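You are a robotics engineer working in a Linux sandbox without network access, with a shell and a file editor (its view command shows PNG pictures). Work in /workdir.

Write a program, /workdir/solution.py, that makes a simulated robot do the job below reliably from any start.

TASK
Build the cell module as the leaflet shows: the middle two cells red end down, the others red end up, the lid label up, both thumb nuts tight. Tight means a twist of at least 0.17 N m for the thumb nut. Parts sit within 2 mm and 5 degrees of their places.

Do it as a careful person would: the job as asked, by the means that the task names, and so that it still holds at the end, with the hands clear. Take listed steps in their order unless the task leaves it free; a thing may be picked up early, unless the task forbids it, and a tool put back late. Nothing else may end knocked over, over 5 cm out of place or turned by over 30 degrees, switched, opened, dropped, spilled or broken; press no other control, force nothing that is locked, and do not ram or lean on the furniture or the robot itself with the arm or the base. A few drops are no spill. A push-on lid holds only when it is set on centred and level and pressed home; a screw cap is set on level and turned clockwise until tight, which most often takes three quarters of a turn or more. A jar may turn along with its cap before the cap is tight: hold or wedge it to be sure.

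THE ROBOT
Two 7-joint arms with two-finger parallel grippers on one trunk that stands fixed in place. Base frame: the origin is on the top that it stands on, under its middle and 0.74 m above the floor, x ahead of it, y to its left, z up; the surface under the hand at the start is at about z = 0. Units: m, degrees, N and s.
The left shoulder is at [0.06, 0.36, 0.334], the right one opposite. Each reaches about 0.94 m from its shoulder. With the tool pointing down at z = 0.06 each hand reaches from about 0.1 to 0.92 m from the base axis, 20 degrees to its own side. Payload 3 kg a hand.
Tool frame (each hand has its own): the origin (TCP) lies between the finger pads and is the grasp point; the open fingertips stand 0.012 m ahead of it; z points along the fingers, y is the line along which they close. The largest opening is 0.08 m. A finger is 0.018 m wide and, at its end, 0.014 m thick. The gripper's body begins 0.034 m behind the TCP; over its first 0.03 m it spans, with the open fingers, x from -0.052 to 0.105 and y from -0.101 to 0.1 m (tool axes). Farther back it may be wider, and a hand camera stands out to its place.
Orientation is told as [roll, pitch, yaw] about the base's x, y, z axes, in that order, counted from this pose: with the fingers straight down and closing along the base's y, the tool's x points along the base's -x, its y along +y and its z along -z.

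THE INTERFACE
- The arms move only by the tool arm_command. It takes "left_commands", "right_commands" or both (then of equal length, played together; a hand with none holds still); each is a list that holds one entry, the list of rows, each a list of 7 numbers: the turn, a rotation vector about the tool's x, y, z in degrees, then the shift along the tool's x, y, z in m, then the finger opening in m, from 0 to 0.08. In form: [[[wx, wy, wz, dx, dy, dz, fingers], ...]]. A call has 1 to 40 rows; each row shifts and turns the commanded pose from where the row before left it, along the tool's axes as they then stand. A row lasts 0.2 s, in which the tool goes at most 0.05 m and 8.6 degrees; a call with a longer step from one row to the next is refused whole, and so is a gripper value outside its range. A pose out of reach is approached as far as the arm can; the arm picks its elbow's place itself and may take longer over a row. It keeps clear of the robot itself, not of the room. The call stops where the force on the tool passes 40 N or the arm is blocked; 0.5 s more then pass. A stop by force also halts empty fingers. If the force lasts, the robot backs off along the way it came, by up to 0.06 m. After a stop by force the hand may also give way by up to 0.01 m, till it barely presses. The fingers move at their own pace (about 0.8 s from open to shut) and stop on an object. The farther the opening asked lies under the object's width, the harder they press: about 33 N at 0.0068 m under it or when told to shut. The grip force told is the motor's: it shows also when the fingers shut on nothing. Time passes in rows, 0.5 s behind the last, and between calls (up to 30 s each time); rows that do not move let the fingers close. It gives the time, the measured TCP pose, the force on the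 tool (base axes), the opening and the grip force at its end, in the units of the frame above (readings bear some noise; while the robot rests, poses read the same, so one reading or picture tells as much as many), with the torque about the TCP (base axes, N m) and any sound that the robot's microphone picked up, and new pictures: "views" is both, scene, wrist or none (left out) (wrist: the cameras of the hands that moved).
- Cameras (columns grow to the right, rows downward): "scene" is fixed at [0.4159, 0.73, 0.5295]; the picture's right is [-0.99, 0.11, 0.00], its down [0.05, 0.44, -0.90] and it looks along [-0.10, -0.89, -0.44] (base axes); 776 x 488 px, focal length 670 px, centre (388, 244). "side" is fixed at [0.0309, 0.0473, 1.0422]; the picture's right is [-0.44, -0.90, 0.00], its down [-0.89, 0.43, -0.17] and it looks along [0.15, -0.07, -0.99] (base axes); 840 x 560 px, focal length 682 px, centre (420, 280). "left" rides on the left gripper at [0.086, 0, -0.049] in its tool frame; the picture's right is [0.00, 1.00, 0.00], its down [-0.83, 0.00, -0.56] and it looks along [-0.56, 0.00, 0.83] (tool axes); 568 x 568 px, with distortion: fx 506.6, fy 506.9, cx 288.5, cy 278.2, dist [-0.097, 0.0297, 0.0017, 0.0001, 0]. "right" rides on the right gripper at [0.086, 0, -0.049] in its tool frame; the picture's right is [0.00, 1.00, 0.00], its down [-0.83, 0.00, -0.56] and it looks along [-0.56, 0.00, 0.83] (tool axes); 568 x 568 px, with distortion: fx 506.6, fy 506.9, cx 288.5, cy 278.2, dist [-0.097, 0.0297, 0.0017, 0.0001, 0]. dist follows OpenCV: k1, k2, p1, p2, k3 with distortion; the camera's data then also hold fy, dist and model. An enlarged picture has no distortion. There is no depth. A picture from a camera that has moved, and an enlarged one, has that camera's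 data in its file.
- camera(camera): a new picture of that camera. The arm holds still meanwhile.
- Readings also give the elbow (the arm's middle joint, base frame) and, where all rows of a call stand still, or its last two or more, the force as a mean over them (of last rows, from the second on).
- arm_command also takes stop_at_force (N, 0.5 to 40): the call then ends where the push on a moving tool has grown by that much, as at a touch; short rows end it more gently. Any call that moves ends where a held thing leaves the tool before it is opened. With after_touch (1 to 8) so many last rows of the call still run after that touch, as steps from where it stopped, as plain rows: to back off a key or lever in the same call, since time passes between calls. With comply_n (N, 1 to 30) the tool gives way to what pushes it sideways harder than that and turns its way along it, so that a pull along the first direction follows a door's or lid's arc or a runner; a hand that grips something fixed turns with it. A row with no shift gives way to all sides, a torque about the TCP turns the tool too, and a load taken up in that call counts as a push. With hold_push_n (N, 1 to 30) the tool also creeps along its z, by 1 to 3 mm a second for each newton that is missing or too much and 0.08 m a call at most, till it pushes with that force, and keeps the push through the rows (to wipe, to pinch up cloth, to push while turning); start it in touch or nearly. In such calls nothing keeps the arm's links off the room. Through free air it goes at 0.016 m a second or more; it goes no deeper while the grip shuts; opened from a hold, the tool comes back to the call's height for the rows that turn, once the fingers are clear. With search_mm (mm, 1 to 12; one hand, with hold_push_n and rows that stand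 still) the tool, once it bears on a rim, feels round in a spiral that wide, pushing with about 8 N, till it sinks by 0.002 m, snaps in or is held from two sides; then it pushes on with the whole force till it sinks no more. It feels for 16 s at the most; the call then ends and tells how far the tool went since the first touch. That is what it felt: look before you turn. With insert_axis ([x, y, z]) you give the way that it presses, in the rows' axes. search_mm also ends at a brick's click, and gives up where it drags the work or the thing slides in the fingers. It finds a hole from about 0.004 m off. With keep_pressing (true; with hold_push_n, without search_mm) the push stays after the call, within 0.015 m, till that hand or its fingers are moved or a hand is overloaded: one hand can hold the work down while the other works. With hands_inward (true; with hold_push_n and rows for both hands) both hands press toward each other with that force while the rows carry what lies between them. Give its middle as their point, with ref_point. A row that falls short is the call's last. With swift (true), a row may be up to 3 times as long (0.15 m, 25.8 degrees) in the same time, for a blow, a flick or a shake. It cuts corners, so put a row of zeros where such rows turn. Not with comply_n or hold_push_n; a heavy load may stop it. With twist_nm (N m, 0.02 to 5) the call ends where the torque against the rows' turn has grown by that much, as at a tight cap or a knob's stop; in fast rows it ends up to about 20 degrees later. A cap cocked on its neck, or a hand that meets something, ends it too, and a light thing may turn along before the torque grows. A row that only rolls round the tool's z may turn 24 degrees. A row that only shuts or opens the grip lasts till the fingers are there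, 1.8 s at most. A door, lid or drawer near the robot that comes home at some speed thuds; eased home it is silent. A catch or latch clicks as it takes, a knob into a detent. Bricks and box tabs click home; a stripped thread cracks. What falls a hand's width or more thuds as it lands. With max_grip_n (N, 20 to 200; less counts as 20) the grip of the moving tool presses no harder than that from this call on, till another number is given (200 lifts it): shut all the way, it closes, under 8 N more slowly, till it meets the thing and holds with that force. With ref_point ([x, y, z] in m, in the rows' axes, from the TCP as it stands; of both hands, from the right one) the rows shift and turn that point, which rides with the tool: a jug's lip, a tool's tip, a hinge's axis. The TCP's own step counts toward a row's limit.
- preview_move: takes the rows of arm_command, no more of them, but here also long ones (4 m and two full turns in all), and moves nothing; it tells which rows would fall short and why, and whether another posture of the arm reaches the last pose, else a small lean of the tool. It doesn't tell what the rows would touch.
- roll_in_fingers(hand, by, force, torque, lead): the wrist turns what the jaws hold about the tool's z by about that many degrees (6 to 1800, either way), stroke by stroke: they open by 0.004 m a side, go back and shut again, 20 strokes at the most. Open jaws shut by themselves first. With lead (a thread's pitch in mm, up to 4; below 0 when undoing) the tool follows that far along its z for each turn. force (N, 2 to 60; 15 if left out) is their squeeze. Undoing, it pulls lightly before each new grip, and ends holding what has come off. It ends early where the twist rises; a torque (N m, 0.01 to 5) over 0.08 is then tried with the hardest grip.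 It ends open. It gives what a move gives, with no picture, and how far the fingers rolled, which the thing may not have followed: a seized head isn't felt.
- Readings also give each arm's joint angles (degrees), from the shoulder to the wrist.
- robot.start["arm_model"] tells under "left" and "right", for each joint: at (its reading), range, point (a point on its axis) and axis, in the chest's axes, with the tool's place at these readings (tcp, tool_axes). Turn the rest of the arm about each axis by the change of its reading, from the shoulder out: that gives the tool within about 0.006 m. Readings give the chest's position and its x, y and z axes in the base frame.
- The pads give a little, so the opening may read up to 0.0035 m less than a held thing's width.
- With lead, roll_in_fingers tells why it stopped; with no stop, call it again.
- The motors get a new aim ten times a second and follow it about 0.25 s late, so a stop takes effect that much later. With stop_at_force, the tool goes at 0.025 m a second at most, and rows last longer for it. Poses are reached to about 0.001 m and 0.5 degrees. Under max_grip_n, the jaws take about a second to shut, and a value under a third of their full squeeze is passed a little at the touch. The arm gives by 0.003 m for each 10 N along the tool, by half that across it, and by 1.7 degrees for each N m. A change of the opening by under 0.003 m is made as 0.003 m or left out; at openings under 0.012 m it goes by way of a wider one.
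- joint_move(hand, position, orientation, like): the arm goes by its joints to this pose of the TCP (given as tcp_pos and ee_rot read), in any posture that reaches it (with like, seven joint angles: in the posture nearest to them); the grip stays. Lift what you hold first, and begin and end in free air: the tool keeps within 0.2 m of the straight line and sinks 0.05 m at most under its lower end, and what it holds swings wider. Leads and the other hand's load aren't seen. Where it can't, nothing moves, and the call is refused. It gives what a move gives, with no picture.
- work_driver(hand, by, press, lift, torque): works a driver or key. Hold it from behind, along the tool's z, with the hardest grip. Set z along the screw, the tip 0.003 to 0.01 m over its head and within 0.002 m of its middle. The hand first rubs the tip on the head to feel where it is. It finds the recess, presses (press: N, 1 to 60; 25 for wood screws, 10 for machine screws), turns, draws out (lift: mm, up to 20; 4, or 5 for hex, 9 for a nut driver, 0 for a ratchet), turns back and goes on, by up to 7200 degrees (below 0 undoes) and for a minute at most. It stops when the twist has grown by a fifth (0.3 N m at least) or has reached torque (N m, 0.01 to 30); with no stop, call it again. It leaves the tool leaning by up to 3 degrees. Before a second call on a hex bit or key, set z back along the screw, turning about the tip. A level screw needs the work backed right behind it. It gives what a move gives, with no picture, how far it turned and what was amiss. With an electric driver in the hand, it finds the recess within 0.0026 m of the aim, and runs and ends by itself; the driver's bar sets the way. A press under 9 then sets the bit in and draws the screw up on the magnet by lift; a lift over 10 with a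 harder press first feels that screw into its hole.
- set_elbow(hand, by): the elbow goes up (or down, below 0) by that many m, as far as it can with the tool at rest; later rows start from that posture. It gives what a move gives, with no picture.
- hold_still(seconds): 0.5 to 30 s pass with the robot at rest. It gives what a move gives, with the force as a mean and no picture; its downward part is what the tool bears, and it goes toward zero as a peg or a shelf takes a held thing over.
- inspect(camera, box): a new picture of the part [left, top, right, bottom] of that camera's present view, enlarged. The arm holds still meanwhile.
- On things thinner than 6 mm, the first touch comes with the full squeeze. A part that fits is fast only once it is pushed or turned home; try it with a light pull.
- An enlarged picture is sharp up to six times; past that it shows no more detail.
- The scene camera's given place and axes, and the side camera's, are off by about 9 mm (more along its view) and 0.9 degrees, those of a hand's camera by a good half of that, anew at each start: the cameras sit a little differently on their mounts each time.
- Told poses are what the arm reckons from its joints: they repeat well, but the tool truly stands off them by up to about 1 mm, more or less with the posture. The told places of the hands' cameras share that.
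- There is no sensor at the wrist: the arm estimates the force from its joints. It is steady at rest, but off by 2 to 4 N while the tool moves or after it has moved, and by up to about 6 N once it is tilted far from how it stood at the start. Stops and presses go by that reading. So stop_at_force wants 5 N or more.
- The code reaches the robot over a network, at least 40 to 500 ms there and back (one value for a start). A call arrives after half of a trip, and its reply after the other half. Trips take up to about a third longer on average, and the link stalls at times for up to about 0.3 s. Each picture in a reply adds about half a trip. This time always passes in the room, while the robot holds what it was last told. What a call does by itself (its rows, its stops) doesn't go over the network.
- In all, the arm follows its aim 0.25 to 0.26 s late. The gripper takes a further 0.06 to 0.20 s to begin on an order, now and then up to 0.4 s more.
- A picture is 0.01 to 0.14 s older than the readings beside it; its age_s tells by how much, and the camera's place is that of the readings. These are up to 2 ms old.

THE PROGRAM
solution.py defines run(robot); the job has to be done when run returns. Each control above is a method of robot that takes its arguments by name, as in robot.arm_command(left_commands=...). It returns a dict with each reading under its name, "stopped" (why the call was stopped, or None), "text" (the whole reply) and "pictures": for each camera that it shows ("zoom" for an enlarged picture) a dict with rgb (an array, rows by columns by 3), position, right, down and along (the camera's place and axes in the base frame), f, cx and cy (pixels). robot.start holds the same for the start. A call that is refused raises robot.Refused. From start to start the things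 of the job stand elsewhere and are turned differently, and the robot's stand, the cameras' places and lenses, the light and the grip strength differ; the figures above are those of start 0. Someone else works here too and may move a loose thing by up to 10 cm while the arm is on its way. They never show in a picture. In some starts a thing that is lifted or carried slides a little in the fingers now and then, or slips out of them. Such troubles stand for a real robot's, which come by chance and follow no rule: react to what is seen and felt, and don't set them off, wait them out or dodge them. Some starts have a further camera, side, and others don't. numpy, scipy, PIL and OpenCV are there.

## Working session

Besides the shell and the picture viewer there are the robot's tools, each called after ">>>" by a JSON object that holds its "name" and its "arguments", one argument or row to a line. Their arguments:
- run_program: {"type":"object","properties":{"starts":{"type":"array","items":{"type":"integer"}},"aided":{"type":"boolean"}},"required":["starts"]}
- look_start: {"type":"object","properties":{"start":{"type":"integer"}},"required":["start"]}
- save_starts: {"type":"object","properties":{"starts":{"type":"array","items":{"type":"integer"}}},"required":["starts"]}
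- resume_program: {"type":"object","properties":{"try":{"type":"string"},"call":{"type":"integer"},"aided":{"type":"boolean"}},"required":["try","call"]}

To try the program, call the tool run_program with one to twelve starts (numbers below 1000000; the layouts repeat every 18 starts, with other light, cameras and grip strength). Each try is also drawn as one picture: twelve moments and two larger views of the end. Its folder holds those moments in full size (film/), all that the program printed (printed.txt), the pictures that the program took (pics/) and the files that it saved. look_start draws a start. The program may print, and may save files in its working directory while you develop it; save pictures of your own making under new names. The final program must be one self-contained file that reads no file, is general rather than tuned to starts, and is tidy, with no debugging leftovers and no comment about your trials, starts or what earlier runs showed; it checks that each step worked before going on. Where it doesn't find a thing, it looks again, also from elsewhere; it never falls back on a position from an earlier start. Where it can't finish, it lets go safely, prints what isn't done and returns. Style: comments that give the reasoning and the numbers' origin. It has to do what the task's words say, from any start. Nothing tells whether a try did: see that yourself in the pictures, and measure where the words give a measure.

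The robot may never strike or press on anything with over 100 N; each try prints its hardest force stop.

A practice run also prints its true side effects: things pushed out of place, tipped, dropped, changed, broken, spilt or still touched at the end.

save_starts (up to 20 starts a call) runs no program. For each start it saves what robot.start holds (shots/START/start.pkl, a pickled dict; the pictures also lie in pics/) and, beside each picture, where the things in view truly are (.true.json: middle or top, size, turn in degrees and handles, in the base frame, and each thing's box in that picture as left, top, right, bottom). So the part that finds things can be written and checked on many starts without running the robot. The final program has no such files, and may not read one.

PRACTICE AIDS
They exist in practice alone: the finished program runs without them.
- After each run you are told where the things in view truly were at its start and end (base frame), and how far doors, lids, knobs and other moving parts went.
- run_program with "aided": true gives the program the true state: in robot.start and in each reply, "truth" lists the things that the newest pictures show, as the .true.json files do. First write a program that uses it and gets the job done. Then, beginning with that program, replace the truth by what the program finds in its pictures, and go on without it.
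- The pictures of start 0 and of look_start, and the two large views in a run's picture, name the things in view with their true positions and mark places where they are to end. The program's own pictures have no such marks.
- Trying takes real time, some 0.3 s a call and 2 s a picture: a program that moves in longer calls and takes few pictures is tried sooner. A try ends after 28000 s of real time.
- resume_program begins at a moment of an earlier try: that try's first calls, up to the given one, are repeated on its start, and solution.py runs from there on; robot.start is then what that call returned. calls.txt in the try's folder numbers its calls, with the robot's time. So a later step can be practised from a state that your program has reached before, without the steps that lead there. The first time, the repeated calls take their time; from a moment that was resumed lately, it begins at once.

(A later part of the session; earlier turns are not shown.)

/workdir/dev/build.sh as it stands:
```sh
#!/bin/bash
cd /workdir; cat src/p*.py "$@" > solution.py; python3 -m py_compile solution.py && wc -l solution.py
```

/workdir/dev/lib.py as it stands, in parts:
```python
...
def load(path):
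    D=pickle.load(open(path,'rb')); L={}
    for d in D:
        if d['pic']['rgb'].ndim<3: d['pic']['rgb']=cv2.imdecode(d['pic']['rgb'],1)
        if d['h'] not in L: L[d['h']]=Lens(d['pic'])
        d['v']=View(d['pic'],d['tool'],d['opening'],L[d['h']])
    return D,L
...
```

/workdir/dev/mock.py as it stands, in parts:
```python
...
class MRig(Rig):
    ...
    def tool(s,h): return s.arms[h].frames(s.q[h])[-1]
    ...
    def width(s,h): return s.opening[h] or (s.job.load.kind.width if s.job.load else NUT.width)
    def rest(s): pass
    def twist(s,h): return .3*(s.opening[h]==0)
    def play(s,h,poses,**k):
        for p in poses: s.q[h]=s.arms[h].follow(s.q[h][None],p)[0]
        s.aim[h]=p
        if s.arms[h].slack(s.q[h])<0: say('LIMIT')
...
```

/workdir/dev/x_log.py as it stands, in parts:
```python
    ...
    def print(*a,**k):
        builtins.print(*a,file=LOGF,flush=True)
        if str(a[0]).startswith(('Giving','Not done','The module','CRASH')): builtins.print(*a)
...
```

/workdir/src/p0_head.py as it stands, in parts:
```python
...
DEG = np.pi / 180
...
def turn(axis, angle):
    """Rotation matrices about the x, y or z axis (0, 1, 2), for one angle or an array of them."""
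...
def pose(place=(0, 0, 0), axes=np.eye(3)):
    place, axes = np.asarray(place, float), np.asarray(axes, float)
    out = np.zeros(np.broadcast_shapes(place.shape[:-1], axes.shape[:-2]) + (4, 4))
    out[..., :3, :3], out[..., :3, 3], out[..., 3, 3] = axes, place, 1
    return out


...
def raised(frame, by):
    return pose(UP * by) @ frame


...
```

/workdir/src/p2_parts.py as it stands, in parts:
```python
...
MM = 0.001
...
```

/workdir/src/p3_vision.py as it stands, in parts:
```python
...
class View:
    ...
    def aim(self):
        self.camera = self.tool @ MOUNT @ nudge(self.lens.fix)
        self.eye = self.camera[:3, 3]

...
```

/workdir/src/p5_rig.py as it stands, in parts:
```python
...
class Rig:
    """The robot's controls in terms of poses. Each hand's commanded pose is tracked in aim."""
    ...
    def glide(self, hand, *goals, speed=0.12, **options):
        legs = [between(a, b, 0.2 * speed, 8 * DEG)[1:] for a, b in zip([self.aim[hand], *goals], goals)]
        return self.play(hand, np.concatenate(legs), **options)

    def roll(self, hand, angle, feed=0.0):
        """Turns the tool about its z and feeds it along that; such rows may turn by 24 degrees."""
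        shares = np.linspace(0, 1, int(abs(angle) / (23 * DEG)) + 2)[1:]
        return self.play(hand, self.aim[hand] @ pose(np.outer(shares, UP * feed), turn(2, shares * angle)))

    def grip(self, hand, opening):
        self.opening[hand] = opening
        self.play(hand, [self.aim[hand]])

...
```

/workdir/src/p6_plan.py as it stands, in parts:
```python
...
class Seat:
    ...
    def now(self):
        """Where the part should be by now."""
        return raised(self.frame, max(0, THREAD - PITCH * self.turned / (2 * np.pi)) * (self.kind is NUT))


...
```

```bash
cd /workdir && for s in 19 20 25 26 29 33 35 24 21; do echo "== $s $(grep -m1 'held w' runs/016_start$s/log.txt)"; grep -E "stroke 40|stroke [0-9]+/40|wound|TIGHTEN|sits nut" runs/016_start$s/log.txt | awk '/TIGHTEN/{printf "\n%s %s case %s: ",$3,$4,$6} /\/40/{p=1; printf "[%s Fz %s Tz %s %s ",$5,$9,$11,$12} /wound/{if(p)printf "sl %s tw %s] ",$4,$6; p=0} END{print ""}'; done
```

```text
== 19 [166|40]   held w 0.0206 33.3

nut 1 case 59.7: [2080 Fz 14.7 Tz 0.12 -0.05 sl 0.1 tw 0.03] [2120 Fz 14.6 Tz 0.07 +0.16 sl -0.0 tw 0.01] [2160 Fz 9.4 Tz 0.33 -0.09 sl 0.7 tw 0.06] [2200 Fz 12.6 Tz 0.18 -0.05 sl -0.1 tw 0.12] [2240 Fz 13.6 Tz 0.22 +0.04 sl -0.1 tw 0.16] [2280 Fz 14.8 Tz 0.21 +0.10 sl -0.2 tw 0.13] [2320 Fz 13.9 Tz 0.02 +0.29 sl 0.6 tw 0.06] [2360 Fz 15.0 Tz 0.06 +0.29 sl -0.0 tw 0.18] [2400 Fz 13.6 Tz 0.16 +0.11 sl -0.5 tw 0.17] [2440 Fz 21.2 Tz -0.08 +0.22 sl -0.8 tw -0.02] [2480 Fz 18.3 Tz 0.21 +0.21 sl -0.1 tw 0.08] [2520 Fz -0.2 Tz 0.22 -0.18 sl -0.3 tw -0.02] 
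nut 1 case 59.5: 
nut 1 case 11.7: [2560 Fz 7.2 Tz 0.33 -0.09 sl 2.9 tw 0.17] [2600 Fz 5.0 Tz 0.17 +0.25 sl 3.4 tw 0.16] 
nut 2 case 0.4: [2080 Fz 12.2 Tz 0.02 +0.12 sl 0.1 tw 0.02] [2120 Fz 11.2 Tz 0.03 +0.26 sl 0.3 tw 0.03] [2160 Fz 12.1 Tz 0.16 -0.04 sl -0.0 tw 0.08] [2200 Fz 8.0 Tz 0.05 +0.38 sl 1.6 tw 0.25] [2240 Fz 5.8 Tz 0.08 +0.32 sl 2.7 tw 0.22] 
== 20 [192|47]   held w 0.0104 32.0

nut 1 case 55.7: [2080 Fz 13.2 Tz -0.13 -0.11 sl -0.1 tw -0.03] [2120 Fz 14.9 Tz -0.02 -0.18 sl -0.0 tw -0.07] [2160 Fz 15.1 Tz -0.12 +0.17 sl -0.1 tw 0.04] [2200 Fz 13.2 Tz -0.23 +0.33 sl -0.0 tw 0.23] [2240 Fz 7.6 Tz -0.25 +0.43 sl 3.1 tw 0.24] 
nut 2 case 53.5: [2076 Fz 12.1 Tz -0.16 +0.20 sl -0.1 tw -0.03] [2106 Fz 11.2 Tz -0.11 -0.03 sl 0.1 tw -0.02] [2134 Fz 12.0 Tz -0.02 +0.00 sl 0.4 tw 0.01] [2163 Fz 9.2 Tz -0.29 +0.29 sl 0.1 tw 0.18] [2192 Fz 9.9 Tz 0.04 +0.20 sl 1.7 tw 0.22] 
== 25 [169|56]   held w 0.0205 27.7

nut 1 case -38.8: [2080 Fz 13.2 Tz -0.13 -0.06 sl 0.1 tw 0.00] [2120 Fz 13.7 Tz -0.16 +0.02 sl -0.0 tw 0.02] [2160 Fz 9.3 Tz -0.12 +0.04 sl 0.7 tw 0.05] [2200 Fz 6.0 Tz -0.25 +0.24 sl 2.8 tw 0.18] [2240 Fz 5.1 Tz -0.16 +0.10 sl 3.2 tw 0.11] 
nut 2 case -39.1: [2080 Fz 10.2 Tz -0.32 +0.17 sl 0.2 tw 0.03] [2120 Fz 9.0 Tz -0.25 +0.15 sl -0.3 tw 0.06] [2160 Fz 9.5 Tz -0.28 +0.29 sl 1.0 tw 0.10] [2200 Fz 6.5 Tz -0.08 -0.01 sl 1.4 tw 0.09] 
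== 26 [155|42]   held w 0.0206 41.0

nut 1 case -0.2: [2080 Fz 16.8 Tz -0.10 +0.07 sl -0.0 tw 0.03] [2120 Fz 16.6 Tz -0.18 +0.21 sl -0.2 tw 0.00] [2160 Fz 16.3 Tz 0.04 +0.22 sl 0.4 tw 0.19] [2200 Fz 13.0 Tz -0.10 +0.28 sl 1.5 tw 0.18] 
nut 2 case -0.2: [2080 Fz 14.5 Tz 0.06 -0.09 sl -0.0 tw -0.04] [2120 Fz 13.4 Tz -0.02 +0.10 sl -0.0 tw 0.11] [2160 Fz 16.0 Tz -0.05 +0.22 sl -0.0 tw 0.23] [2200 Fz 11.5 Tz -0.08 +0.23 sl 1.3 tw 0.28] 
== 29 [199|50]   held w 0.0207 40.6

nut 1 case -64.3: [2080 Fz 18.2 Tz 0.14 -0.18 sl -0.0 tw 0.02] [2120 Fz 22.5 Tz -0.03 -0.03 sl 0.1 tw -0.10] [2160 Fz 14.7 Tz -0.09 +0.16 sl 0.4 tw 0.12] [2200 Fz 20.7 Tz 0.03 +0.17 sl -0.4 tw 0.18] [2240 Fz 19.0 Tz 0.04 +0.20 sl -0.1 tw 0.24] 
nut 2 case -64.9: [2080 Fz 13.5 Tz 0.00 +0.11 sl -0.0 tw -0.02] [2120 Fz 11.7 Tz -0.05 +0.18 sl -0.0 tw 0.02] [2160 Fz 13.0 Tz 0.01 +0.23 sl -0.1 tw 0.17] [2200 Fz 9.5 Tz 0.14 +0.13 sl 1.7 tw 0.19] [2240 Fz 8.4 Tz 0.06 +0.18 sl 2.3 tw 0.13] 
== 33 [182|51]   held w 0.0205 35.1

nut 1 case 82.8: [2080 Fz 18.2 Tz -0.03 +0.00 sl 0.2 tw 0.02] [2120 Fz 17.6 Tz -0.09 +0.06 sl 0.2 tw 0.00] [2160 Fz 18.0 Tz -0.11 +0.15 sl 0.4 tw 0.13] [2200 Fz 9.2 Tz 0.08 +0.16 sl 1.9 tw 0.20] [2240 Fz 14.8 Tz 0.00 +0.11 sl -0.0 tw 0.10] [2280 Fz 13.2 Tz 0.12 -0.23 sl -0.1 tw 0.00] [2320 Fz 14.3 Tz -0.12 +0.34 sl 0.2 tw 0.16] [2360 Fz 5.9 Tz -0.09 +0.25 sl 2.9 tw 0.13] [2400 Fz 8.1 Tz -0.12 +0.35 sl 2.4 tw 0.30] 
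nut 2 case 71.9: [2080 Fz 13.8 Tz -0.02 -0.13 sl 0.1 tw -0.01] [2120 Fz 12.1 Tz -0.08 +0.06 sl 0.1 tw 0.07] [2160 Fz 9.0 Tz -0.12 +0.20 sl 0.3 tw 0.07] [2200 Fz 11.7 Tz 0.04 +0.18 sl -0.3 tw 0.25] [2240 Fz 11.5 Tz -0.06 +0.14 sl -0.2 tw 0.17] [2280 Fz 12.7 Tz -0.06 +0.02 sl 0.1 tw 0.11] [2320 Fz 10.5 Tz 0.01 +0.04 sl -0.0 tw 0.19] [2360 Fz 10.0 Tz -0.08 +0.13 sl -0.1 tw 0.17] [2400 Fz 12.0 Tz -0.02 +0.01 sl -0.1 tw 0.12] [2440 Fz 12.8 Tz 0.06 +0.10 sl -0.1 tw 0.14] [2480 Fz 11.7 Tz -0.09 +0.14 sl 0.2 tw 0.12] [2520 Fz 11.0 Tz -0.05 +0.24 sl -0.2 tw 0.08] [2560 Fz 12.0 Tz -0.08 +0.05 sl -0.0 tw 0.09] [2600 Fz 10.0 Tz -0.10 +0.07 sl -0.7 tw 0.10] [2640 Fz 10.2 Tz -0.03 -0.01 sl -0.3 tw 0.11] [2680 Fz 11.3 Tz 0.08 +0.04 sl -0.2 tw 0.08] [2720 Fz 10.1 Tz -0.05 +0.21 sl 0.2 tw 0.11] [2760 Fz 9.1 Tz -0.01 +0.20 sl 1.7 tw 0.29] [2800 Fz 7.8 Tz -0.05 +0.38 sl 1.7 tw 0.29] 
== 35 [132|42]   held w 0.0205 24.0

nut 1 case 76.0: [2080 Fz 13.2 Tz 0.01 -0.09 sl -0.1 tw 0.00] [2120 Fz 10.3 Tz -0.07 -0.08 sl 0.6 tw 0.02] [2160 Fz 13.0 Tz 0.04 +0.00 sl 0.3 tw 0.10] [2200 Fz 5.5 Tz -0.09 +0.17 sl 2.6 tw 0.08] [2240 Fz 3.3 Tz -0.11 +0.34 sl 3.4 tw 0.11] 
nut 2 case 75.4: [2080 Fz 11.6 Tz 0.01 -0.02 sl 1.0 tw -0.04] [2120 Fz 7.9 Tz -0.21 +0.31 sl 1.4 tw 0.05] 
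== 24 [166|43]   held w 0.0205 20.4

nut 1 case -85.9: [2080 Fz 6.9 Tz 0.04 +0.03 sl 0.9 tw -0.05] [2120 Fz 9.4 Tz 0.18 -0.10 sl 0.2 tw 0.00] [2160 Fz 5.5 Tz 0.14 -0.03 sl 1.8 tw -0.02] [2200 Fz 1.8 Tz 0.10 +0.26 sl 2.6 tw 0.17] 
== 21 [166|50]   held w 0.0207 30.2

nut 1 case -91.5: [2080 Fz 13.3 Tz -0.01 +0.00 sl 0.1 tw -0.03] [2120 Fz 12.2 Tz 0.08 -0.13 sl -0.0 tw -0.01] [2160 Fz 11.7 Tz -0.03 +0.10 sl 0.5 tw 0.04] [2200 Fz 14.1 Tz 0.19 -0.03 sl -0.1 tw 0.21] [2240 Fz 12.6 Tz 0.08 +0.17 sl 1.8 tw 0.18] 
nut 2 case -91.4: [2080 Fz 8.7 Tz -0.03 +0.11 sl 0.1 tw 0.02] [2120 Fz 6.8 Tz -0.05 +0.21 sl 0.4 tw 0.06] [2160 Fz 9.9 Tz 0.04 +0.09 sl 0.3 tw 0.01] [2200 Fz 9.5 Tz 0.04 -0.05 sl 0.5 tw 0.01] [2240 Fz 9.5 Tz 0.13 +0.02 sl 0.4 tw 0.06] [2280 Fz 7.8 Tz 0.18 -0.02 sl 0.7 tw 0.05] [2320 Fz 8.5 Tz 0.03 +0.08 sl 0.3 tw 0.01] [2360 Fz 9.8 Tz 0.11 -0.01 sl 0.2 tw 0.07] [2400 Fz 9.4 Tz 0.10 -0.08 sl 0.4 tw -0.06] [2440 Fz 9.5 Tz 0.07 +0.04 sl 0.6 tw 0.09] [2480 Fz 7.8 Tz 0.04 -0.15 sl -0.0 tw -0.04] [2520 Fz 9.7 Tz 0.04 +0.10 sl 0.5 tw -0.11] [2560 Fz 7.7 Tz 0.02 +0.16 sl 0.6 tw 0.09] [2600 Fz 7.4 Tz 0.11 -0.14 sl 0.3 tw -0.05] [2640 Fz 11.1 Tz 0.07 -0.06 sl 0.6 tw 0.11] [2680 Fz 10.7 Tz 0.03 -0.05 sl 0.3 tw -0.12] [2720 Fz 8.9 Tz 0.15 -0.10 sl 0.3 tw -0.07] [2760 Fz 11.7 Tz 0.19 -0.23 sl 0.2 tw -0.02] [2800 Fz 10.5 Tz 0.02 +0.02 sl -0.0 tw 0.13] [2840 Fz 9.3 Tz -0.15 +0.22 sl 0.8 tw -0.02] [2880 Fz 8.7 Tz 0.04 -0.03 sl 0.1 tw 0.00] [2920 Fz 11.6 Tz 0.02 -0.05 sl -0.0 tw -0.01] [2960 Fz 9.4 Tz -0.02 +0.06 sl 0.3 tw 0.03] [3000 Fz 10.9 Tz 0.14 -0.10 sl 0.7 tw 0.05] [3040 Fz 7.8 Tz 0.16 -0.01 sl 0.4 tw -0.01] [3080 Fz 11.9 Tz -0.01 +0.00 sl 0.2 tw 0.10] [3120 Fz 7.7 Tz 0.10 -0.16 sl 0.4 tw -0.04] [3160 Fz 7.6 Tz 0.05 +0.06 sl 0.8 tw 0.20] [3200 Fz 8.8 Tz 0.11 -0.11 sl 0.4 tw -0.05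] [3240 Fz 10.4 Tz 0.01 +0.18 sl 0.3 tw 0.05] 
nut 2 case -91.2: 
nut 2 case -90.3: 
nut 2 case -90.3: 
nut 2 case -90.2: 
nut 2 case -90.3: 
nut 2 case -90.2: 
nut 2 case -90.2: 
nut 2 case -90.2: 
nut 2 case -90.1: 
nut 2 case -90.2: 
nut 2 case -90.2: 
```

```bash
cd /workdir && cat > dev/t_yaw.py <<'E'
import pickle,sys
for run in sys.argv[1:]:
    D=pickle.load(open(f'/workdir/runs/{run}/data.pkl','rb')); print('==',run); last=None
    for i,d in enumerate(D):
        if d['filled']<8 or not d['truth']: continue
        c=[t for t in d['truth'] if t['name']=='cell case']; n=[t for t in d['truth'] if t['name']=='thumb nut' and .09<t['centre'][2]<.11]
        if c and n:
            s='case %.1f '%c[0]['yaw']+' '.join('z%.1f rel %.1f'%(t['centre'][2]*1e3,(c[0]['yaw']-t['yaw'])%360) for t in n)
            if s!=last: print(i,'%.0f'%d['clock'],s)
            last=s
print(n[0])
E
python3 dev/t_yaw.py 016_start{33,35,26,29,24,25,19,20}
```

```text
== 016_start33
46 611 case 83.0 z105.0 rel 74.0
48 757 case 72.0 z100.0 rel 230.0
52 801 case 71.0 z100.0 rel 230.0 z105.0 rel 347.0
54 1010 case 50.0 z100.0 rel 230.0 z100.0 rel 152.0
== 016_start35
43 490 case -104.0 z105.0 rel 197.0
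45 598 case -105.0 z100.0 rel 339.0
51 669 case -105.0 z105.0 rel 174.0 z100.0 rel 339.0
53 757 case -105.0 z100.0 rel 259.0 z100.0 rel 339.0
== 016_start26
48 550 case 0.0 z105.0 rel 156.0
50 653 case -1.0 z100.0 rel 313.0
54 696 case -1.0 z100.0 rel 313.0 z105.0 rel 356.0
56 799 case -1.0 z100.0 rel 313.0 z100.0 rel 150.0
== 016_start29
46 618 case 116.0 z105.0 rel 159.0
48 749 case 115.0 z100.0 rel 322.0
52 802 case 115.0 z100.0 rel 322.0 z105.0 rel 100.0
54 931 case 114.0 z100.0 rel 322.0 z100.0 rel 262.0
== 016_start24
72 950 case -86.0 z105.0 rel 302.0
74 1053 case -86.0 z100.0 rel 75.0
== 016_start25
49 602 case -39.0 z105.0 rel 281.0
51 727 case -39.0 z100.0 rel 68.0
57 808 case -39.0 z105.0 rel 98.0 z100.0 rel 68.0
59 923 case -40.0 z100.0 rel 246.0 z100.0 rel 68.0
== 016_start19
56 663 case 59.0 z105.0 rel 20.0
58 853 case 12.0 z100.0 rel 184.0
61 891 case 0.0 z100.0 rel 184.0
66 951 case 0.0 z100.0 rel 184.0 z105.0 rel 67.0
68 1075 case 0.0 z100.0 rel 185.0 z100.0 rel 223.0
== 016_start20
46 528 case 56.0 z105.0 rel 193.0
48 652 case 53.0 z100.0 rel 345.0
52 694 case 54.0 z106.0 rel 237.0 z100.0 rel 346.0
54 1092 case 49.0 z100.0 rel 264.0 z100.0 rel 345.0
{'name': 'thumb nut', 'centre': [0.172, 0.203, 0.1], 'size': [0.025, 0.025, 0.013], 'yaw': 145.0, 'tilt': 0, 'foot_top_z': [0.094, 0.107]}
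```

```bash
cd /workdir && grep -n -A22 "TIGHTEN nut 1" runs/016_start24/log.txt | cut -c1-150; awk '$2>1005 && $2<1035' runs/016_start24/calls.txt | tr '\n' ';'; for s in 24 26 35; do echo; grep "held w" runs/016_start$s/log.txt | awk '{printf "%s ",$5}'; done; grep -E "PICK nut" runs/016_start24/log.txt | cut -c1-150
```

```text
101:[950|250] TIGHTEN nut 1 case -85.9
102-[961|252]   case (245.0,80.6) -85.8  err(0.0,-0.4,0.2) tilt 0 dyaw 0.2
103-[968|252]   stroke 270/270 sum 270 z 111.9 Fz 2.2 Tz 0.05 +0.07
104-[973|252]   wound slide -0.4 twist 0.00
105-[977|252]   stroke 270/270 sum 540 z 111.5 Fz -0.3 Tz 0.12 +0.01
106-[982|252]   wound slide -0.5 twist 0.06
107-[986|252]   stroke 270/270 sum 810 z 111.3 Fz 0.4 Tz 0.09 +0.09
108-[991|252]   wound slide -0.2 twist 0.02
109-[995|252]   stroke 270/270 sum 1080 z 111.5 Fz -1.1 Tz 0.19 +0.01
110-[1000|252]   wound slide -0.4 twist -0.04
111-[1004|252]   stroke 270/270 sum 1350 z 111.2 Fz -1.5 Tz 0.15 -0.05
112-[1009|252]   wound slide -0.2 twist 0.08
113-[1013|252]   stroke 270/270 sum 1620 z 111.5 Fz -0.5 Tz 0.16 -0.14
114-[1018|252]   wound slide -0.4 twist -0.02
115-[1022|252]   stroke 190/190 sum 1890 z 112.0 Fz 1.5 Tz 0.07 -0.03
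116-[1026|253]   wound slide -0.2 twist -0.12
117-[1028|253]   stroke 40/40 sum 2080 z 110.0 Fz 6.9 Tz 0.04 +0.03
118-[1032|253]   wound slide 0.9 twist -0.05
119-[1035|253]   stroke 40/40 sum 2120 z 110.5 Fz 9.4 Tz 0.18 -0.10
120-[1038|253]   wound slide 0.2 twist 0.00
121-[1041|253]   stroke 40/40 sum 2160 z 109.3 Fz 5.5 Tz 0.14 -0.03
122-[1045|253]   wound slide 1.8 twist -0.02
123-[1048|253]   stroke 40/40 sum 2200 z 107.9 Fz 1.8 Tz 0.10 +0.26
449 1005.1 s arm_command;450 1005.9 s arm_command;451 1009.0 s arm_command;452 1010.2 s arm_command;453 1013.2 s arm_command;454 1014.2 s arm_command;455 1015.0 s arm_command;456 1018.0 s arm_command;457 1019.0 s arm_command;458 1021.5 s arm_command;459 1022.5 s arm_command;460 1023.3 s arm_command;461 1025.7 s arm_command;462 1026.7 s arm_command;463 1027.5 s arm_command;464 1028.5 s arm_command;465 1030.0 s arm_command;466 1030.8 s arm_command;467 1031.9 s arm_command;468 1033.1 s arm_command;469 1033.9 s arm_command;470 1034.9 s arm_command;
20.4 21.5 21.4 20.9 21.0 20.7 21.4 21.3 20.4 21.0 20.4 20.9 20.9 
41.0 40.6 41.0 41.4 40.9 41.1 40.8 40.7 40.7 40.6 40.9 
24.0 24.1 24.3 23.8 23.9 24.2 24.3 23.8 23.5 23.5 24.4 23.9 23.6 [872|243] PICK nut (316.1,130.9,-0.1) right yaw 75 lean 30 q[64, 32, 1, -100, -6, 102, 37] hold (-8.2,0.0,14.2) #67
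[912|246] PICK nut (349.9,160.3,-0.0) right yaw -15 lean 0 q[61, 23, 0, -117, 0, 141, 121] hold (0.0,0.0,13.5) #70
```

```bash
cd /workdir && cat > dev/x_tw0.py <<'E'


class X:
    def __init__(s,robot,h):
        s.r=robot; s.rig=Rig(robot); s.h=h; s.rig.opening[h]=.0314
    def cam(s):
        r=s.r.camera(camera=s.h); p=r['pictures'][s.h]; T=r['truth']
        c=[t for t in T if t['name']=='cell case']; n=[t for t in T if t['name']=='thumb nut' and .09<t['centre'][2]<.11]
        s.txt='case %s rel %s'%(c and (c[0]['yaw'],c[0]['centre'][:2]),[(c[0]['yaw']-t['yaw'])%360 for t in n] if c else [t['yaw'] for t in n])
        return np.arctan2(p['right'][1],p['right'][0])/DEG
    def tz(s,n=4):
        out=[s.rig.twist(s.h)]
        for _ in range(n): s.rig.rest(); out.append(s.rig.twist(s.h))
        return np.array(out)
    def open(s,label,op=.0314):
        rig,h=s.rig,s.h
        a=s.tz(); w=rig.width(h); z=rig.tool(h)[2,3]; F=rig.now[h+'_ft_force']; y=s.cam(); rig.grip(h,op); b=s.tz(); y2=s.cam()
        print(label,'w %.1f z %.1f'%(w*1e3,z*1e3),np.round(F),np.round(100*(a-b.mean())).astype(int),'sd %.3f'%b.std(),'spring %.2f'%(y-y2),s.txt,flush=True)
E
cat > dev/x_tw1.py <<'E'
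def run(robot):
    x=X(robot,'right'); rig=x.rig; h='right'; x.cam(); print(x.txt,rig.tool(h)[:3,3]); S=rig.aim[h]
    for a in (60,15,15,15,15,15,15,40,40):
        rig.grip(h,0); rig.roll(h,a*DEG); x.open('free %d'%a); rig.roll(h,-a*DEG)
    print(rig.now['text'][:300])
    rig.glide(h,raised(S,.012)); rig.grip(h,.017)
    for P in (20,30,30):
        rig.glide(h,raised(S,.008)); rig.glide(h,raised(S,.0065))
        rig.play(h,[rig.aim[h]]*10,hold_push_n=P); print('  pressed',rig.tool(h)[2,3],rig.now[h+'_ft_force'])
        sh=np.linspace(0,1,6)[1:]
        print('  ',rig.play(h,rig.aim[h]@pose(axes=turn(2,sh*30*DEG)),hold_push_n=P,keep_pressing=True))
        a=x.tz(); z=rig.tool(h)[2,3]; F=rig.now[h+'_ft_force']; w=rig.width(h)
        rig.aim[h]=rig.tool(h); rig.glide(h,raised(rig.aim[h],.012)); b=x.tz(); x.cam()
        print('face',P,'w %.1f z %.1f'%(w*1e3,z*1e3),np.round(F),np.round(100*(a-b.mean())).astype(int),x.txt)
        rig.glide(h,raised(S,.012))
E
dev/build.sh dev/x_tw0.py dev/x_tw1.py
```

```text
2145 solution.py
```

>>> {"name": "resume_program", "arguments": {
  "try": "016_start24",
  "call": 461,
  "aided": true
}}

```text
start 24: the program ran to its end; ended at 1201 s after 174 calls; force stops 0; side effects: bm nut0 is still touched; picture: runs/017_start24/film.png
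truly, at the start (base frame, m): cell case middle [0.245, 0.081, 0.051], turned -86.0 degrees; battery cell middle [0.033, 0.161, 0.035], turned 161.0 degrees; battery cell middle [0.228, 0.259, 0.041], turned -92.0 degrees; battery cell middle [0.28, 0.307, 0.041], turned -92.0 degrees; battery cell middle [0.227, 0.209, 0.041], turned -92.0 degrees; battery cell middle [0.278, 0.257, 0.041], turned -92.0 degrees; battery cell middle [0.329, 0.057, 0.035], turned -39.0 degrees; contact plate middle [0.117, -0.201, 0.004], turned 147.0 degrees; module lid middle [0.297, -0.116, 0.006], turned -131.0 degrees; thumb nut middle [0.317, 0.131, 0.007], turned -9.0 degrees; thumb nut middle [0.387, -0.013, 0.007], turned 101.0 degrees; leaflet middle [0.519, -0.081, 0.133], turned -89.0 degrees; cell block middle [0.253, 0.258, 0.012], turned -92.0 degrees
truly, at the end (base frame, m): cell case middle [0.244, 0.084, 0.051], turned -87.0 degrees; battery cell middle [0.258, 0.06, 0.039], turned 7.0 degrees; battery cell middle [0.255, 0.11, 0.039], turned -133.0 degrees; battery cell middle [0.232, 0.084, 0.039], turned -103.0 degrees; battery cell middle [0.257, 0.085, 0.039], turned -133.0 degrees; battery cell middle [0.233, 0.058, 0.039], turned -134.0 degrees; battery cell middle [0.23, 0.108, 0.039], turned -155.0 degrees; contact plate middle [0.244, 0.085, 0.078], turned 94.0 degrees; module lid middle [0.244, 0.085, 0.088], turned -86.0 degrees; thumb nut middle [0.241, 0.133, 0.1], turned -164.0 degrees; thumb nut middle [0.387, -0.013, 0.007], turned 101.0 degrees; cell block middle [0.253, 0.257, 0.012], turned -92.0 degrees; leaflet middle [0.519, -0.081, 0.133], turned -89.0 degrees
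case (-86.0, [0.244, 0.081]) rel [316.0] [0.2413 0.1293 0.1119]
free 60 w 23.9 z 112.0 [-0. -0. -1.] [-2 -2 -2 -3 -1] sd 0.005 spring 0.00 case (-86.0, [0.245, 0.081]) rel [16.0]
free 15 w 23.9 z 111.4 [ 3.  0. -0.] [-2 -1  2  2  2] sd 0.007 spring 0.00 case (-85.0, [0.244, 0.081]) rel [32.0]
free 15 w 24.2 z 111.3 [ 0. -2. -1.] [ -8  -7 -10  -5  -7] sd 0.006 spring 0.00 case (-86.0, [0.244, 0.081]) rel [46.0]
free 15 w 23.6 z 112.6 [ 2. -0.  3.] [13  8  7  8  9] sd 0.007 spring 0.01 case (-85.0, [0.244, 0.081]) rel [59.0]
free 15 w 23.9 z 112.0 [ 0. -1. -0.] [ 0 -3 -1  1  1] sd 0.012 spring 0.00 case (-86.0, [0.245, 0.081]) rel [71.0]
free 15 w 23.9 z 111.8 [ 1. -1. -0.] [ 7  1  1  2 -1] sd 0.010 spring -0.00 case (-86.0, [0.245, 0.081]) rel [72.0]
free 15 w 23.9 z 111.8 [0. 1. 1.] [ 2  0  0 -1 -1] sd 0.008 spring 0.00 case (-86.0, [0.245, 0.081]) rel [73.0]
free 40 w 23.9 z 111.7 [ 1. -1. -1.] [ 3 -1 -3  0 -1] sd 0.012 spring 0.00 case (-86.0, [0.245, 0.081]) rel [77.0]
free 40 w 23.9 z 111.5 [ 1. -1. -0.] [ 2 -2  0  4  3] sd 0.004 spring -0.01 case (-86.0, [0.245, 0.081]) rel [77.0]
clock: 1147.0
left_tcp_pos: [0.3935, 0.36, 0.6504]
left_ee_rot: [-0.2, -0.1, 0.0]
left_ft_force: [0.2, -1.1, 1.4]
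left_torque: [0.13, 0.03, -0.08]
left_opening: 0.0611
left_grip_force: 0.1
left_joint angles: [0.1, -30.1, -0.1, 100.2, 0.1, 109.9, 0.0]
left_elbow: [-0.0269, 0.3601, 0.6491]
right_tcp_p
  pressed 0.1186 [0.3, -5.2, 20.0]
   None
face 20 w 17.7 z 118.6 [ 5. -1. 20.] [11 12  8  8  8] case (-86.0, [0.244, 0.082]) rel [77.0]
  pressed 0.1181 [-1.6, -6.2, 29.8]
   None
face 30 w 17.0 z 118.5 [ 2. -3. 30.] [-7  0 -3 -2 -4] case (-86.0, [0.244, 0.083]) rel [78.0]
  pressed 0.1186 [-3.8, -8.1, 31.0]
   None
face 30 w 16.4 z 118.4 [-2. -5. 30.] [12 -5 -5 -5 -6] case (-87.0, [0.244, 0.084]) rel [77.0]
```

```bash
cd /workdir && cat > dev/x_tw1.py <<'E'
def extra(t): return [l for l in t.split('\n') if not l.startswith(('left','right','chest','clock','head','stops so far'))]
def run(robot):
    x=X(robot,'right'); rig=x.rig; h='right'; S=rig.aim[h]
    def F(): rig.rest(); return '%.1f/%.1f'%(rig.tool(h)[2,3]*1e3,rig.now[h+'_ft_force'][2])
    rig.glide(h,raised(S,-.003)); rig.grip(h,0); out=[F()]
    for k in range(8):
        rig.glide(h,raised(S,-.003+.001*(k+1))); out.append(F())
    rig.grip(h,.0314); print('up',out,F())
    rig.glide(h,raised(S,.002)); rig.grip(h,0); out=[F()]
    for k in range(8):
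        rig.glide(h,raised(S,.002-.001*(k+1))); out.append(F())
    rig.grip(h,.0314); print('down',out,F())
    rig.glide(h,raised(S,-.003))
    for tq in (.17,.25,.4):
        r=rig.now=robot.roll_in_fingers(hand=h,by=180,force=60,torque=tq,lead=1); x.cam(); print('roll',tq,extra(r['text']),r['stopped'],x.txt,r['clock'],r[h+'_tcp_pos'],r[h+'_ee_rot'],r[h+'_opening'])
E
dev/build.sh dev/x_tw0.py dev/x_tw1.py
```

```text
2145 solution.py
```

>>> {"name": "resume_program", "arguments": {
  "try": "016_start24",
  "call": 461,
  "aided": true
}}

```text
start 24: the program ran to its end; ended at 1120 s after 49 calls; force stops 0; side effects: none; picture: runs/018_start24/film.png
truly, at the start (base frame, m): cell case middle [0.245, 0.081, 0.051], turned -86.0 degrees; battery cell middle [0.033, 0.161, 0.035], turned 161.0 degrees; battery cell middle [0.228, 0.259, 0.041], turned -92.0 degrees; battery cell middle [0.28, 0.307, 0.041], turned -92.0 degrees; battery cell middle [0.227, 0.209, 0.041], turned -92.0 degrees; battery cell middle [0.278, 0.257, 0.041], turned -92.0 degrees; battery cell middle [0.329, 0.057, 0.035], turned -39.0 degrees; contact plate middle [0.117, -0.201, 0.004], turned 147.0 degrees; module lid middle [0.297, -0.116, 0.006], turned -131.0 degrees; thumb nut middle [0.317, 0.131, 0.007], turned -9.0 degrees; thumb nut middle [0.387, -0.013, 0.007], turned 101.0 degrees; leaflet middle [0.519, -0.081, 0.133], turned -89.0 degrees; cell block middle [0.253, 0.258, 0.012], turned -92.0 degrees
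truly, at the end (base frame, m): cell case middle [0.23, 0.085, 0.051], turned -121.0 degrees; module lid middle [0.23, 0.085, 0.088], turned -121.0 degrees; thumb nut middle [0.255, 0.126, 0.1], turned 159.0 degrees; thumb nut middle [0.387, -0.013, 0.007], turned 101.0 degrees; cell block middle [0.253, 0.257, 0.012], turned -92.0 degrees; leaflet middle [0.519, -0.081, 0.133], turned -89.0 degrees
up ['109.0/-0.5', '109.0/-0.5', '109.3/-2.7', '110.6/-1.1', '110.8/-2.6', '112.1/-6.5', '113.1/-6.9', '114.4/-7.4', '114.4/-7.2'] 114.3/-0.5
down ['114.2/-0.4', '114.2/1.3', '114.2/3.8', '114.2/6.1', '114.1/8.5', '113.6/9.4', '112.8/10.4', '112.8/12.8', '112.7/15.1'] 112.8/-0.8
roll 0.17 ['fingers rolled: 180.0', 'strokes: 2'] None case (-90.0, [0.25, 0.084]) rel [77.0] 1078.5 [0.253, 0.1347, 0.1086] [-0.2, 0.1, 45.2] 0.0381
roll 0.25 ['fingers rolled: 180.0', 'strokes: 3'] None case [] rel [165.0] 1099.5 [0.2503, 0.1323, 0.1082] [-0.1, -0.1, 44.9] 0.0381
roll 0.4 ['fingers rolled: 180.0', 'strokes: 3'] None case [] rel [159.0] 1119.6 [0.2552, 0.1297, 0.1086] [-0.1, 0.0, 44.9] 0.0384
```

```bash
cd /workdir && cat > dev/x_tw1.py <<'E'
def extra(t): return [l for l in t.split('\n') if not l.startswith(('left','right','chest','clock','head','stops so far'))]
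def run(robot):
    x=X(robot,'right'); rig=x.rig; h='right'; S=rig.aim[h]
    rig.grip(h,0); rig.roll(h,150*DEG); rig.grip(h,.0314); rig.roll(h,-150*DEG)
    for closed,t in ((0,.1),(1,.2)):
        out=[]
        for k in range(24):
            if closed: rig.grip(h,0)
            stop=rig.play(h,rig.aim[h]@pose(axes=turn(2,np.arange(1,5)*8*DEG)),twist_nm=t)
            out.append('%.0f%s'%(t*100,'S' if stop else '-')); t=max(.02,t+(.02 if stop else -.02))
            if closed: rig.grip(h,.0314)
            rig.glide(h,S)
        x.cam(); print(closed,' '.join(out),x.txt)
E
dev/build.sh dev/x_tw0.py dev/x_tw1.py
```

```text
2143 solution.py
```

>>> {"name": "resume_program", "arguments": {
  "try": "016_start24",
  "call": 461,
  "aided": true
}}

```text
start 24: the program ran to its end; ended at 1223 s after 150 calls; force stops 0; side effects: none; picture: runs/019_start24/film.png
truly, at the start (base frame, m): cell case middle [0.245, 0.081, 0.051], turned -86.0 degrees; battery cell middle [0.033, 0.161, 0.035], turned 161.0 degrees; battery cell middle [0.228, 0.259, 0.041], turned -92.0 degrees; battery cell middle [0.28, 0.307, 0.041], turned -92.0 degrees; battery cell middle [0.227, 0.209, 0.041], turned -92.0 degrees; battery cell middle [0.278, 0.257, 0.041], turned -92.0 degrees; battery cell middle [0.329, 0.057, 0.035], turned -39.0 degrees; contact plate middle [0.117, -0.201, 0.004], turned 147.0 degrees; module lid middle [0.297, -0.116, 0.006], turned -131.0 degrees; thumb nut middle [0.317, 0.131, 0.007], turned -9.0 degrees; thumb nut middle [0.387, -0.013, 0.007], turned 101.0 degrees; leaflet middle [0.519, -0.081, 0.133], turned -89.0 degrees; cell block middle [0.253, 0.258, 0.012], turned -92.0 degrees
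truly, at the end (base frame, m): cell case middle [0.236, 0.083, 0.051], turned -100.0 degrees; battery cell middle [0.244, 0.056, 0.039], turned -6.0 degrees; battery cell middle [0.252, 0.105, 0.039], turned -147.0 degrees; battery cell middle [0.248, 0.08, 0.039], turned -147.0 degrees; contact plate middle [0.235, 0.083, 0.078], turned 80.0 degrees; module lid middle [0.235, 0.083, 0.088], turned -100.0 degrees; thumb nut middle [0.244, 0.131, 0.1], turned 177.0 degrees; thumb nut middle [0.387, -0.013, 0.007], turned 101.0 degrees; cell block middle [0.253, 0.257, 0.012], turned -92.0 degrees; leaflet middle [0.519, -0.081, 0.133], turned -89.0 degrees
0 10- 8- 6S 8- 6S 8- 6- 4S 6S 8- 6- 4- 2- 2S 4- 2- 2S 4S 6- 4- 2S 4- 2- 2- case (-86.0, [0.245, 0.081]) rel [76.0]
1 20S 22- 20S 22- 20S 22- 20- 18S 20- 18S 20- 18S 20- 18S 20S 22S 24- 22S 24S 26- 24- 22- 20S 22- case (-100.0, [0.236, 0.083]) rel [83.0]
```

```bash
cd /workdir && cat > dev/x_tw1.py <<'E'
def run(robot):
    x=X(robot,'right'); rig=x.rig; h='right'; S=rig.aim[h]
    rig.grip(h,0); rig.roll(h,120*DEG); rig.grip(h,.0314); rig.roll(h,-120*DEG)
    for z,P,step in ((112,1.5,8),(112,1.5,23),(109.5,1.5,8),(109.5,1.5,23),(108,1.5,8),(108,1.5,23),(109,2.5,23),(110,3.5,23),(114,1.5,23)):
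        out=[]
        for k in range(4):
            top=raised(S,z*MM-S[2,3])@pose(axes=turn(2,k*7*DEG)); rig.glide(h,top)
            rig.grip(h,0); w=rig.width(h); rig.glide(h,raised(top,-P*MM)); f=rig.now[h+'_ft_force'][2]
            rig.play(h,rig.aim[h]@pose(axes=turn(2,np.arange(1,round(46/step)+1)*step*DEG)))
            out.append('%.1f>%.1f F%.0f>%.0f z%.1f'%(w*1e3,rig.width(h)*1e3,f,rig.now[h+'_ft_force'][2],rig.tool(h)[2,3]*1e3))
            rig.grip(h,.0314)
        rig.glide(h,S); x.cam(); print(z,P,step,' | '.join(out),x.txt)
E
dev/build.sh dev/x_tw0.py dev/x_tw1.py
```

```text
2142 solution.py
```

>>> {"name": "resume_program", "arguments": {
  "try": "016_start24",
  "call": 461,
  "aided": true
}}

```text
start 24: the program ran to its end; ended at 1273 s after 202 calls; force stops 0; side effects: none; picture: runs/020_start24/film.png
truly, at the start (base frame, m): cell case middle [0.245, 0.081, 0.051], turned -86.0 degrees; battery cell middle [0.033, 0.161, 0.035], turned 161.0 degrees; battery cell middle [0.228, 0.259, 0.041], turned -92.0 degrees; battery cell middle [0.28, 0.307, 0.041], turned -92.0 degrees; battery cell middle [0.227, 0.209, 0.041], turned -92.0 degrees; battery cell middle [0.278, 0.257, 0.041], turned -92.0 degrees; battery cell middle [0.329, 0.057, 0.035], turned -39.0 degrees; contact plate middle [0.117, -0.201, 0.004], turned 147.0 degrees; module lid middle [0.297, -0.116, 0.006], turned -131.0 degrees; thumb nut middle [0.317, 0.131, 0.007], turned -9.0 degrees; thumb nut middle [0.387, -0.013, 0.007], turned 101.0 degrees; leaflet middle [0.519, -0.081, 0.133], turned -89.0 degrees; cell block middle [0.253, 0.258, 0.012], turned -92.0 degrees
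truly, at the end (base frame, m): cell case middle [0.254, 0.106, 0.051], turned -112.0 degrees; contact plate middle [0.254, 0.106, 0.078], turned 67.0 degrees; module lid middle [0.254, 0.106, 0.088], turned -113.0 degrees; thumb nut middle [0.273, 0.151, 0.1], turned 168.0 degrees; thumb nut middle [0.387, -0.013, 0.007], turned 101.0 degrees; cell block middle [0.253, 0.257, 0.012], turned -92.0 degrees; leaflet middle [0.519, -0.081, 0.133], turned -89.0 degrees
112 1.5 8 24.2>24.2 F2>0 z110.6 | 24.2>24.2 F3>1 z110.8 | 24.2>24.2 F2>-0 z110.9 | 23.6>23.6 F4>4 z112.7 case (-86.0, [0.245, 0.081]) rel [77.0]
112 1.5 23 24.2>24.2 F1>-0 z110.7 | 24.2>24.2 F5>3 z112.5 | 23.9>23.9 F4>3 z112.6 | 23.9>23.9 F5>4 z112.5 case (-86.0, [0.245, 0.081]) rel [79.0]
109.5 1.5 8 24.2>24.2 F2>1 z108.0 | 24.2>24.5 F2>-1 z108.4 | 24.2>23.2 F4>0 z108.5 | 23.9>0.0 F2>-1 z108.4 case (-95.0, [0.258, 0.087]) rel [80.0]
109.5 1.5 23 0.0>0.0 F2>-0 z108.0 | 0.0>0.0 F-0>-0 z108.3 | 0.0>0.0 F-0>1 z108.4 | 0.0>0.0 F-2>-0 z108.2 case (-111.0, [0.255, 0.104]) rel [79.0]
108 1.5 8 0.0>0.0 F-1>-1 z106.6 | 0.0>0.0 F-1>0 z106.5 | 0.0>0.0 F0>-1 z106.7 | 0.0>0.0 F-1>0 z106.9 case (-112.0, [0.254, 0.106]) rel [80.0]
108 1.5 23 0.0>0.0 F-0>-1 z106.6 | 0.0>0.0 F0>-1 z106.8 | 0.0>0.0 F-0>-1 z106.8 | 0.0>0.0 F-2>-0 z106.9 case (-112.0, [0.254, 0.106]) rel [80.0]
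109 2.5 23 0.0>0.0 F0>0 z106.9 | 0.0>0.0 F-1>-0 z106.8 | 0.0>0.0 F-1>-1 z106.8 | 0.0>0.0 F-0>0 z107.0 case (-112.0, [0.254, 0.106]) rel [80.0]
110 3.5 23 0.0>0.0 F1>-0 z106.4 | 0.0>0.0 F-1>0 z106.9 | 0.0>0.0 F0>1 z106.8 | 0.0>0.0 F0>-0 z106.3 case (-112.0, [0.254, 0.106]) rel [80.0]
114 1.5 23 0.0>0.0 F-0>-0 z112.8 | 0.0>0.0 F-0>0 z113.0 | 0.0>0.0 F0>0 z113.0 | 0.0>0.0 F0>0 z112.6 case (-112.0, [0.254, 0.106]) rel [80.0]
```

```bash
cd /workdir && cp -r src bak/src_016b && cat dev/ed.py && sed -n 60,90p dev/mock.py
```

```text
import glob
def sub(old,new,n=1):
    hits=[p for p in sorted(glob.glob('/workdir/src/p*.py')) if old in open(p).read()]
    assert len(hits)==1,(old[:80],hits)
    s=open(hits[0]).read(); assert s.count(old)==n,(old[:80],s.count(old)); open(hits[0],'w').write(s.replace(old,new))
def method(name,new,indent='    '):
    """replace a def (with its body) by new text"""
    import re
    pat=re.compile(r'^'+indent+r'def '+name+r'\(.*?(?=\n\n'+(indent+r'(?:def |@|# ---)|\n\n\n|\n?\Z' if indent else r'\n|\n?\Z')+')',re.S|re.M)
    hits=[p for p in sorted(glob.glob('/workdir/src/p*.py')) if pat.search(open(p).read())]
    assert len(hits)==1,(name,hits)
    s=open(hits[0]).read(); assert len(pat.findall(s))==1,name
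    open(hits[0],'w').write(pat.sub(lambda m:new.strip('\n'),s))
    t=time.time(); r=_ex(s,*a); say('x' if r else 'X'); return r
Planner.explore=ex
def go(k,edit=None):
    OUT.clear(); t0=time.time(); j=MJob(k,edit)
    try: j.build(); j.withdraw(); r='OK'
    except GiveUp as e: r='GIVEUP '+str(e)
    _p(k,r,'%.0fs'%(time.time()-t0),'jm',j.rig.n,' '.join(OUT)[:420],flush=True); return j
if __name__=='__main__':
    for k in eval(sys.argv[1]): go(k)
```

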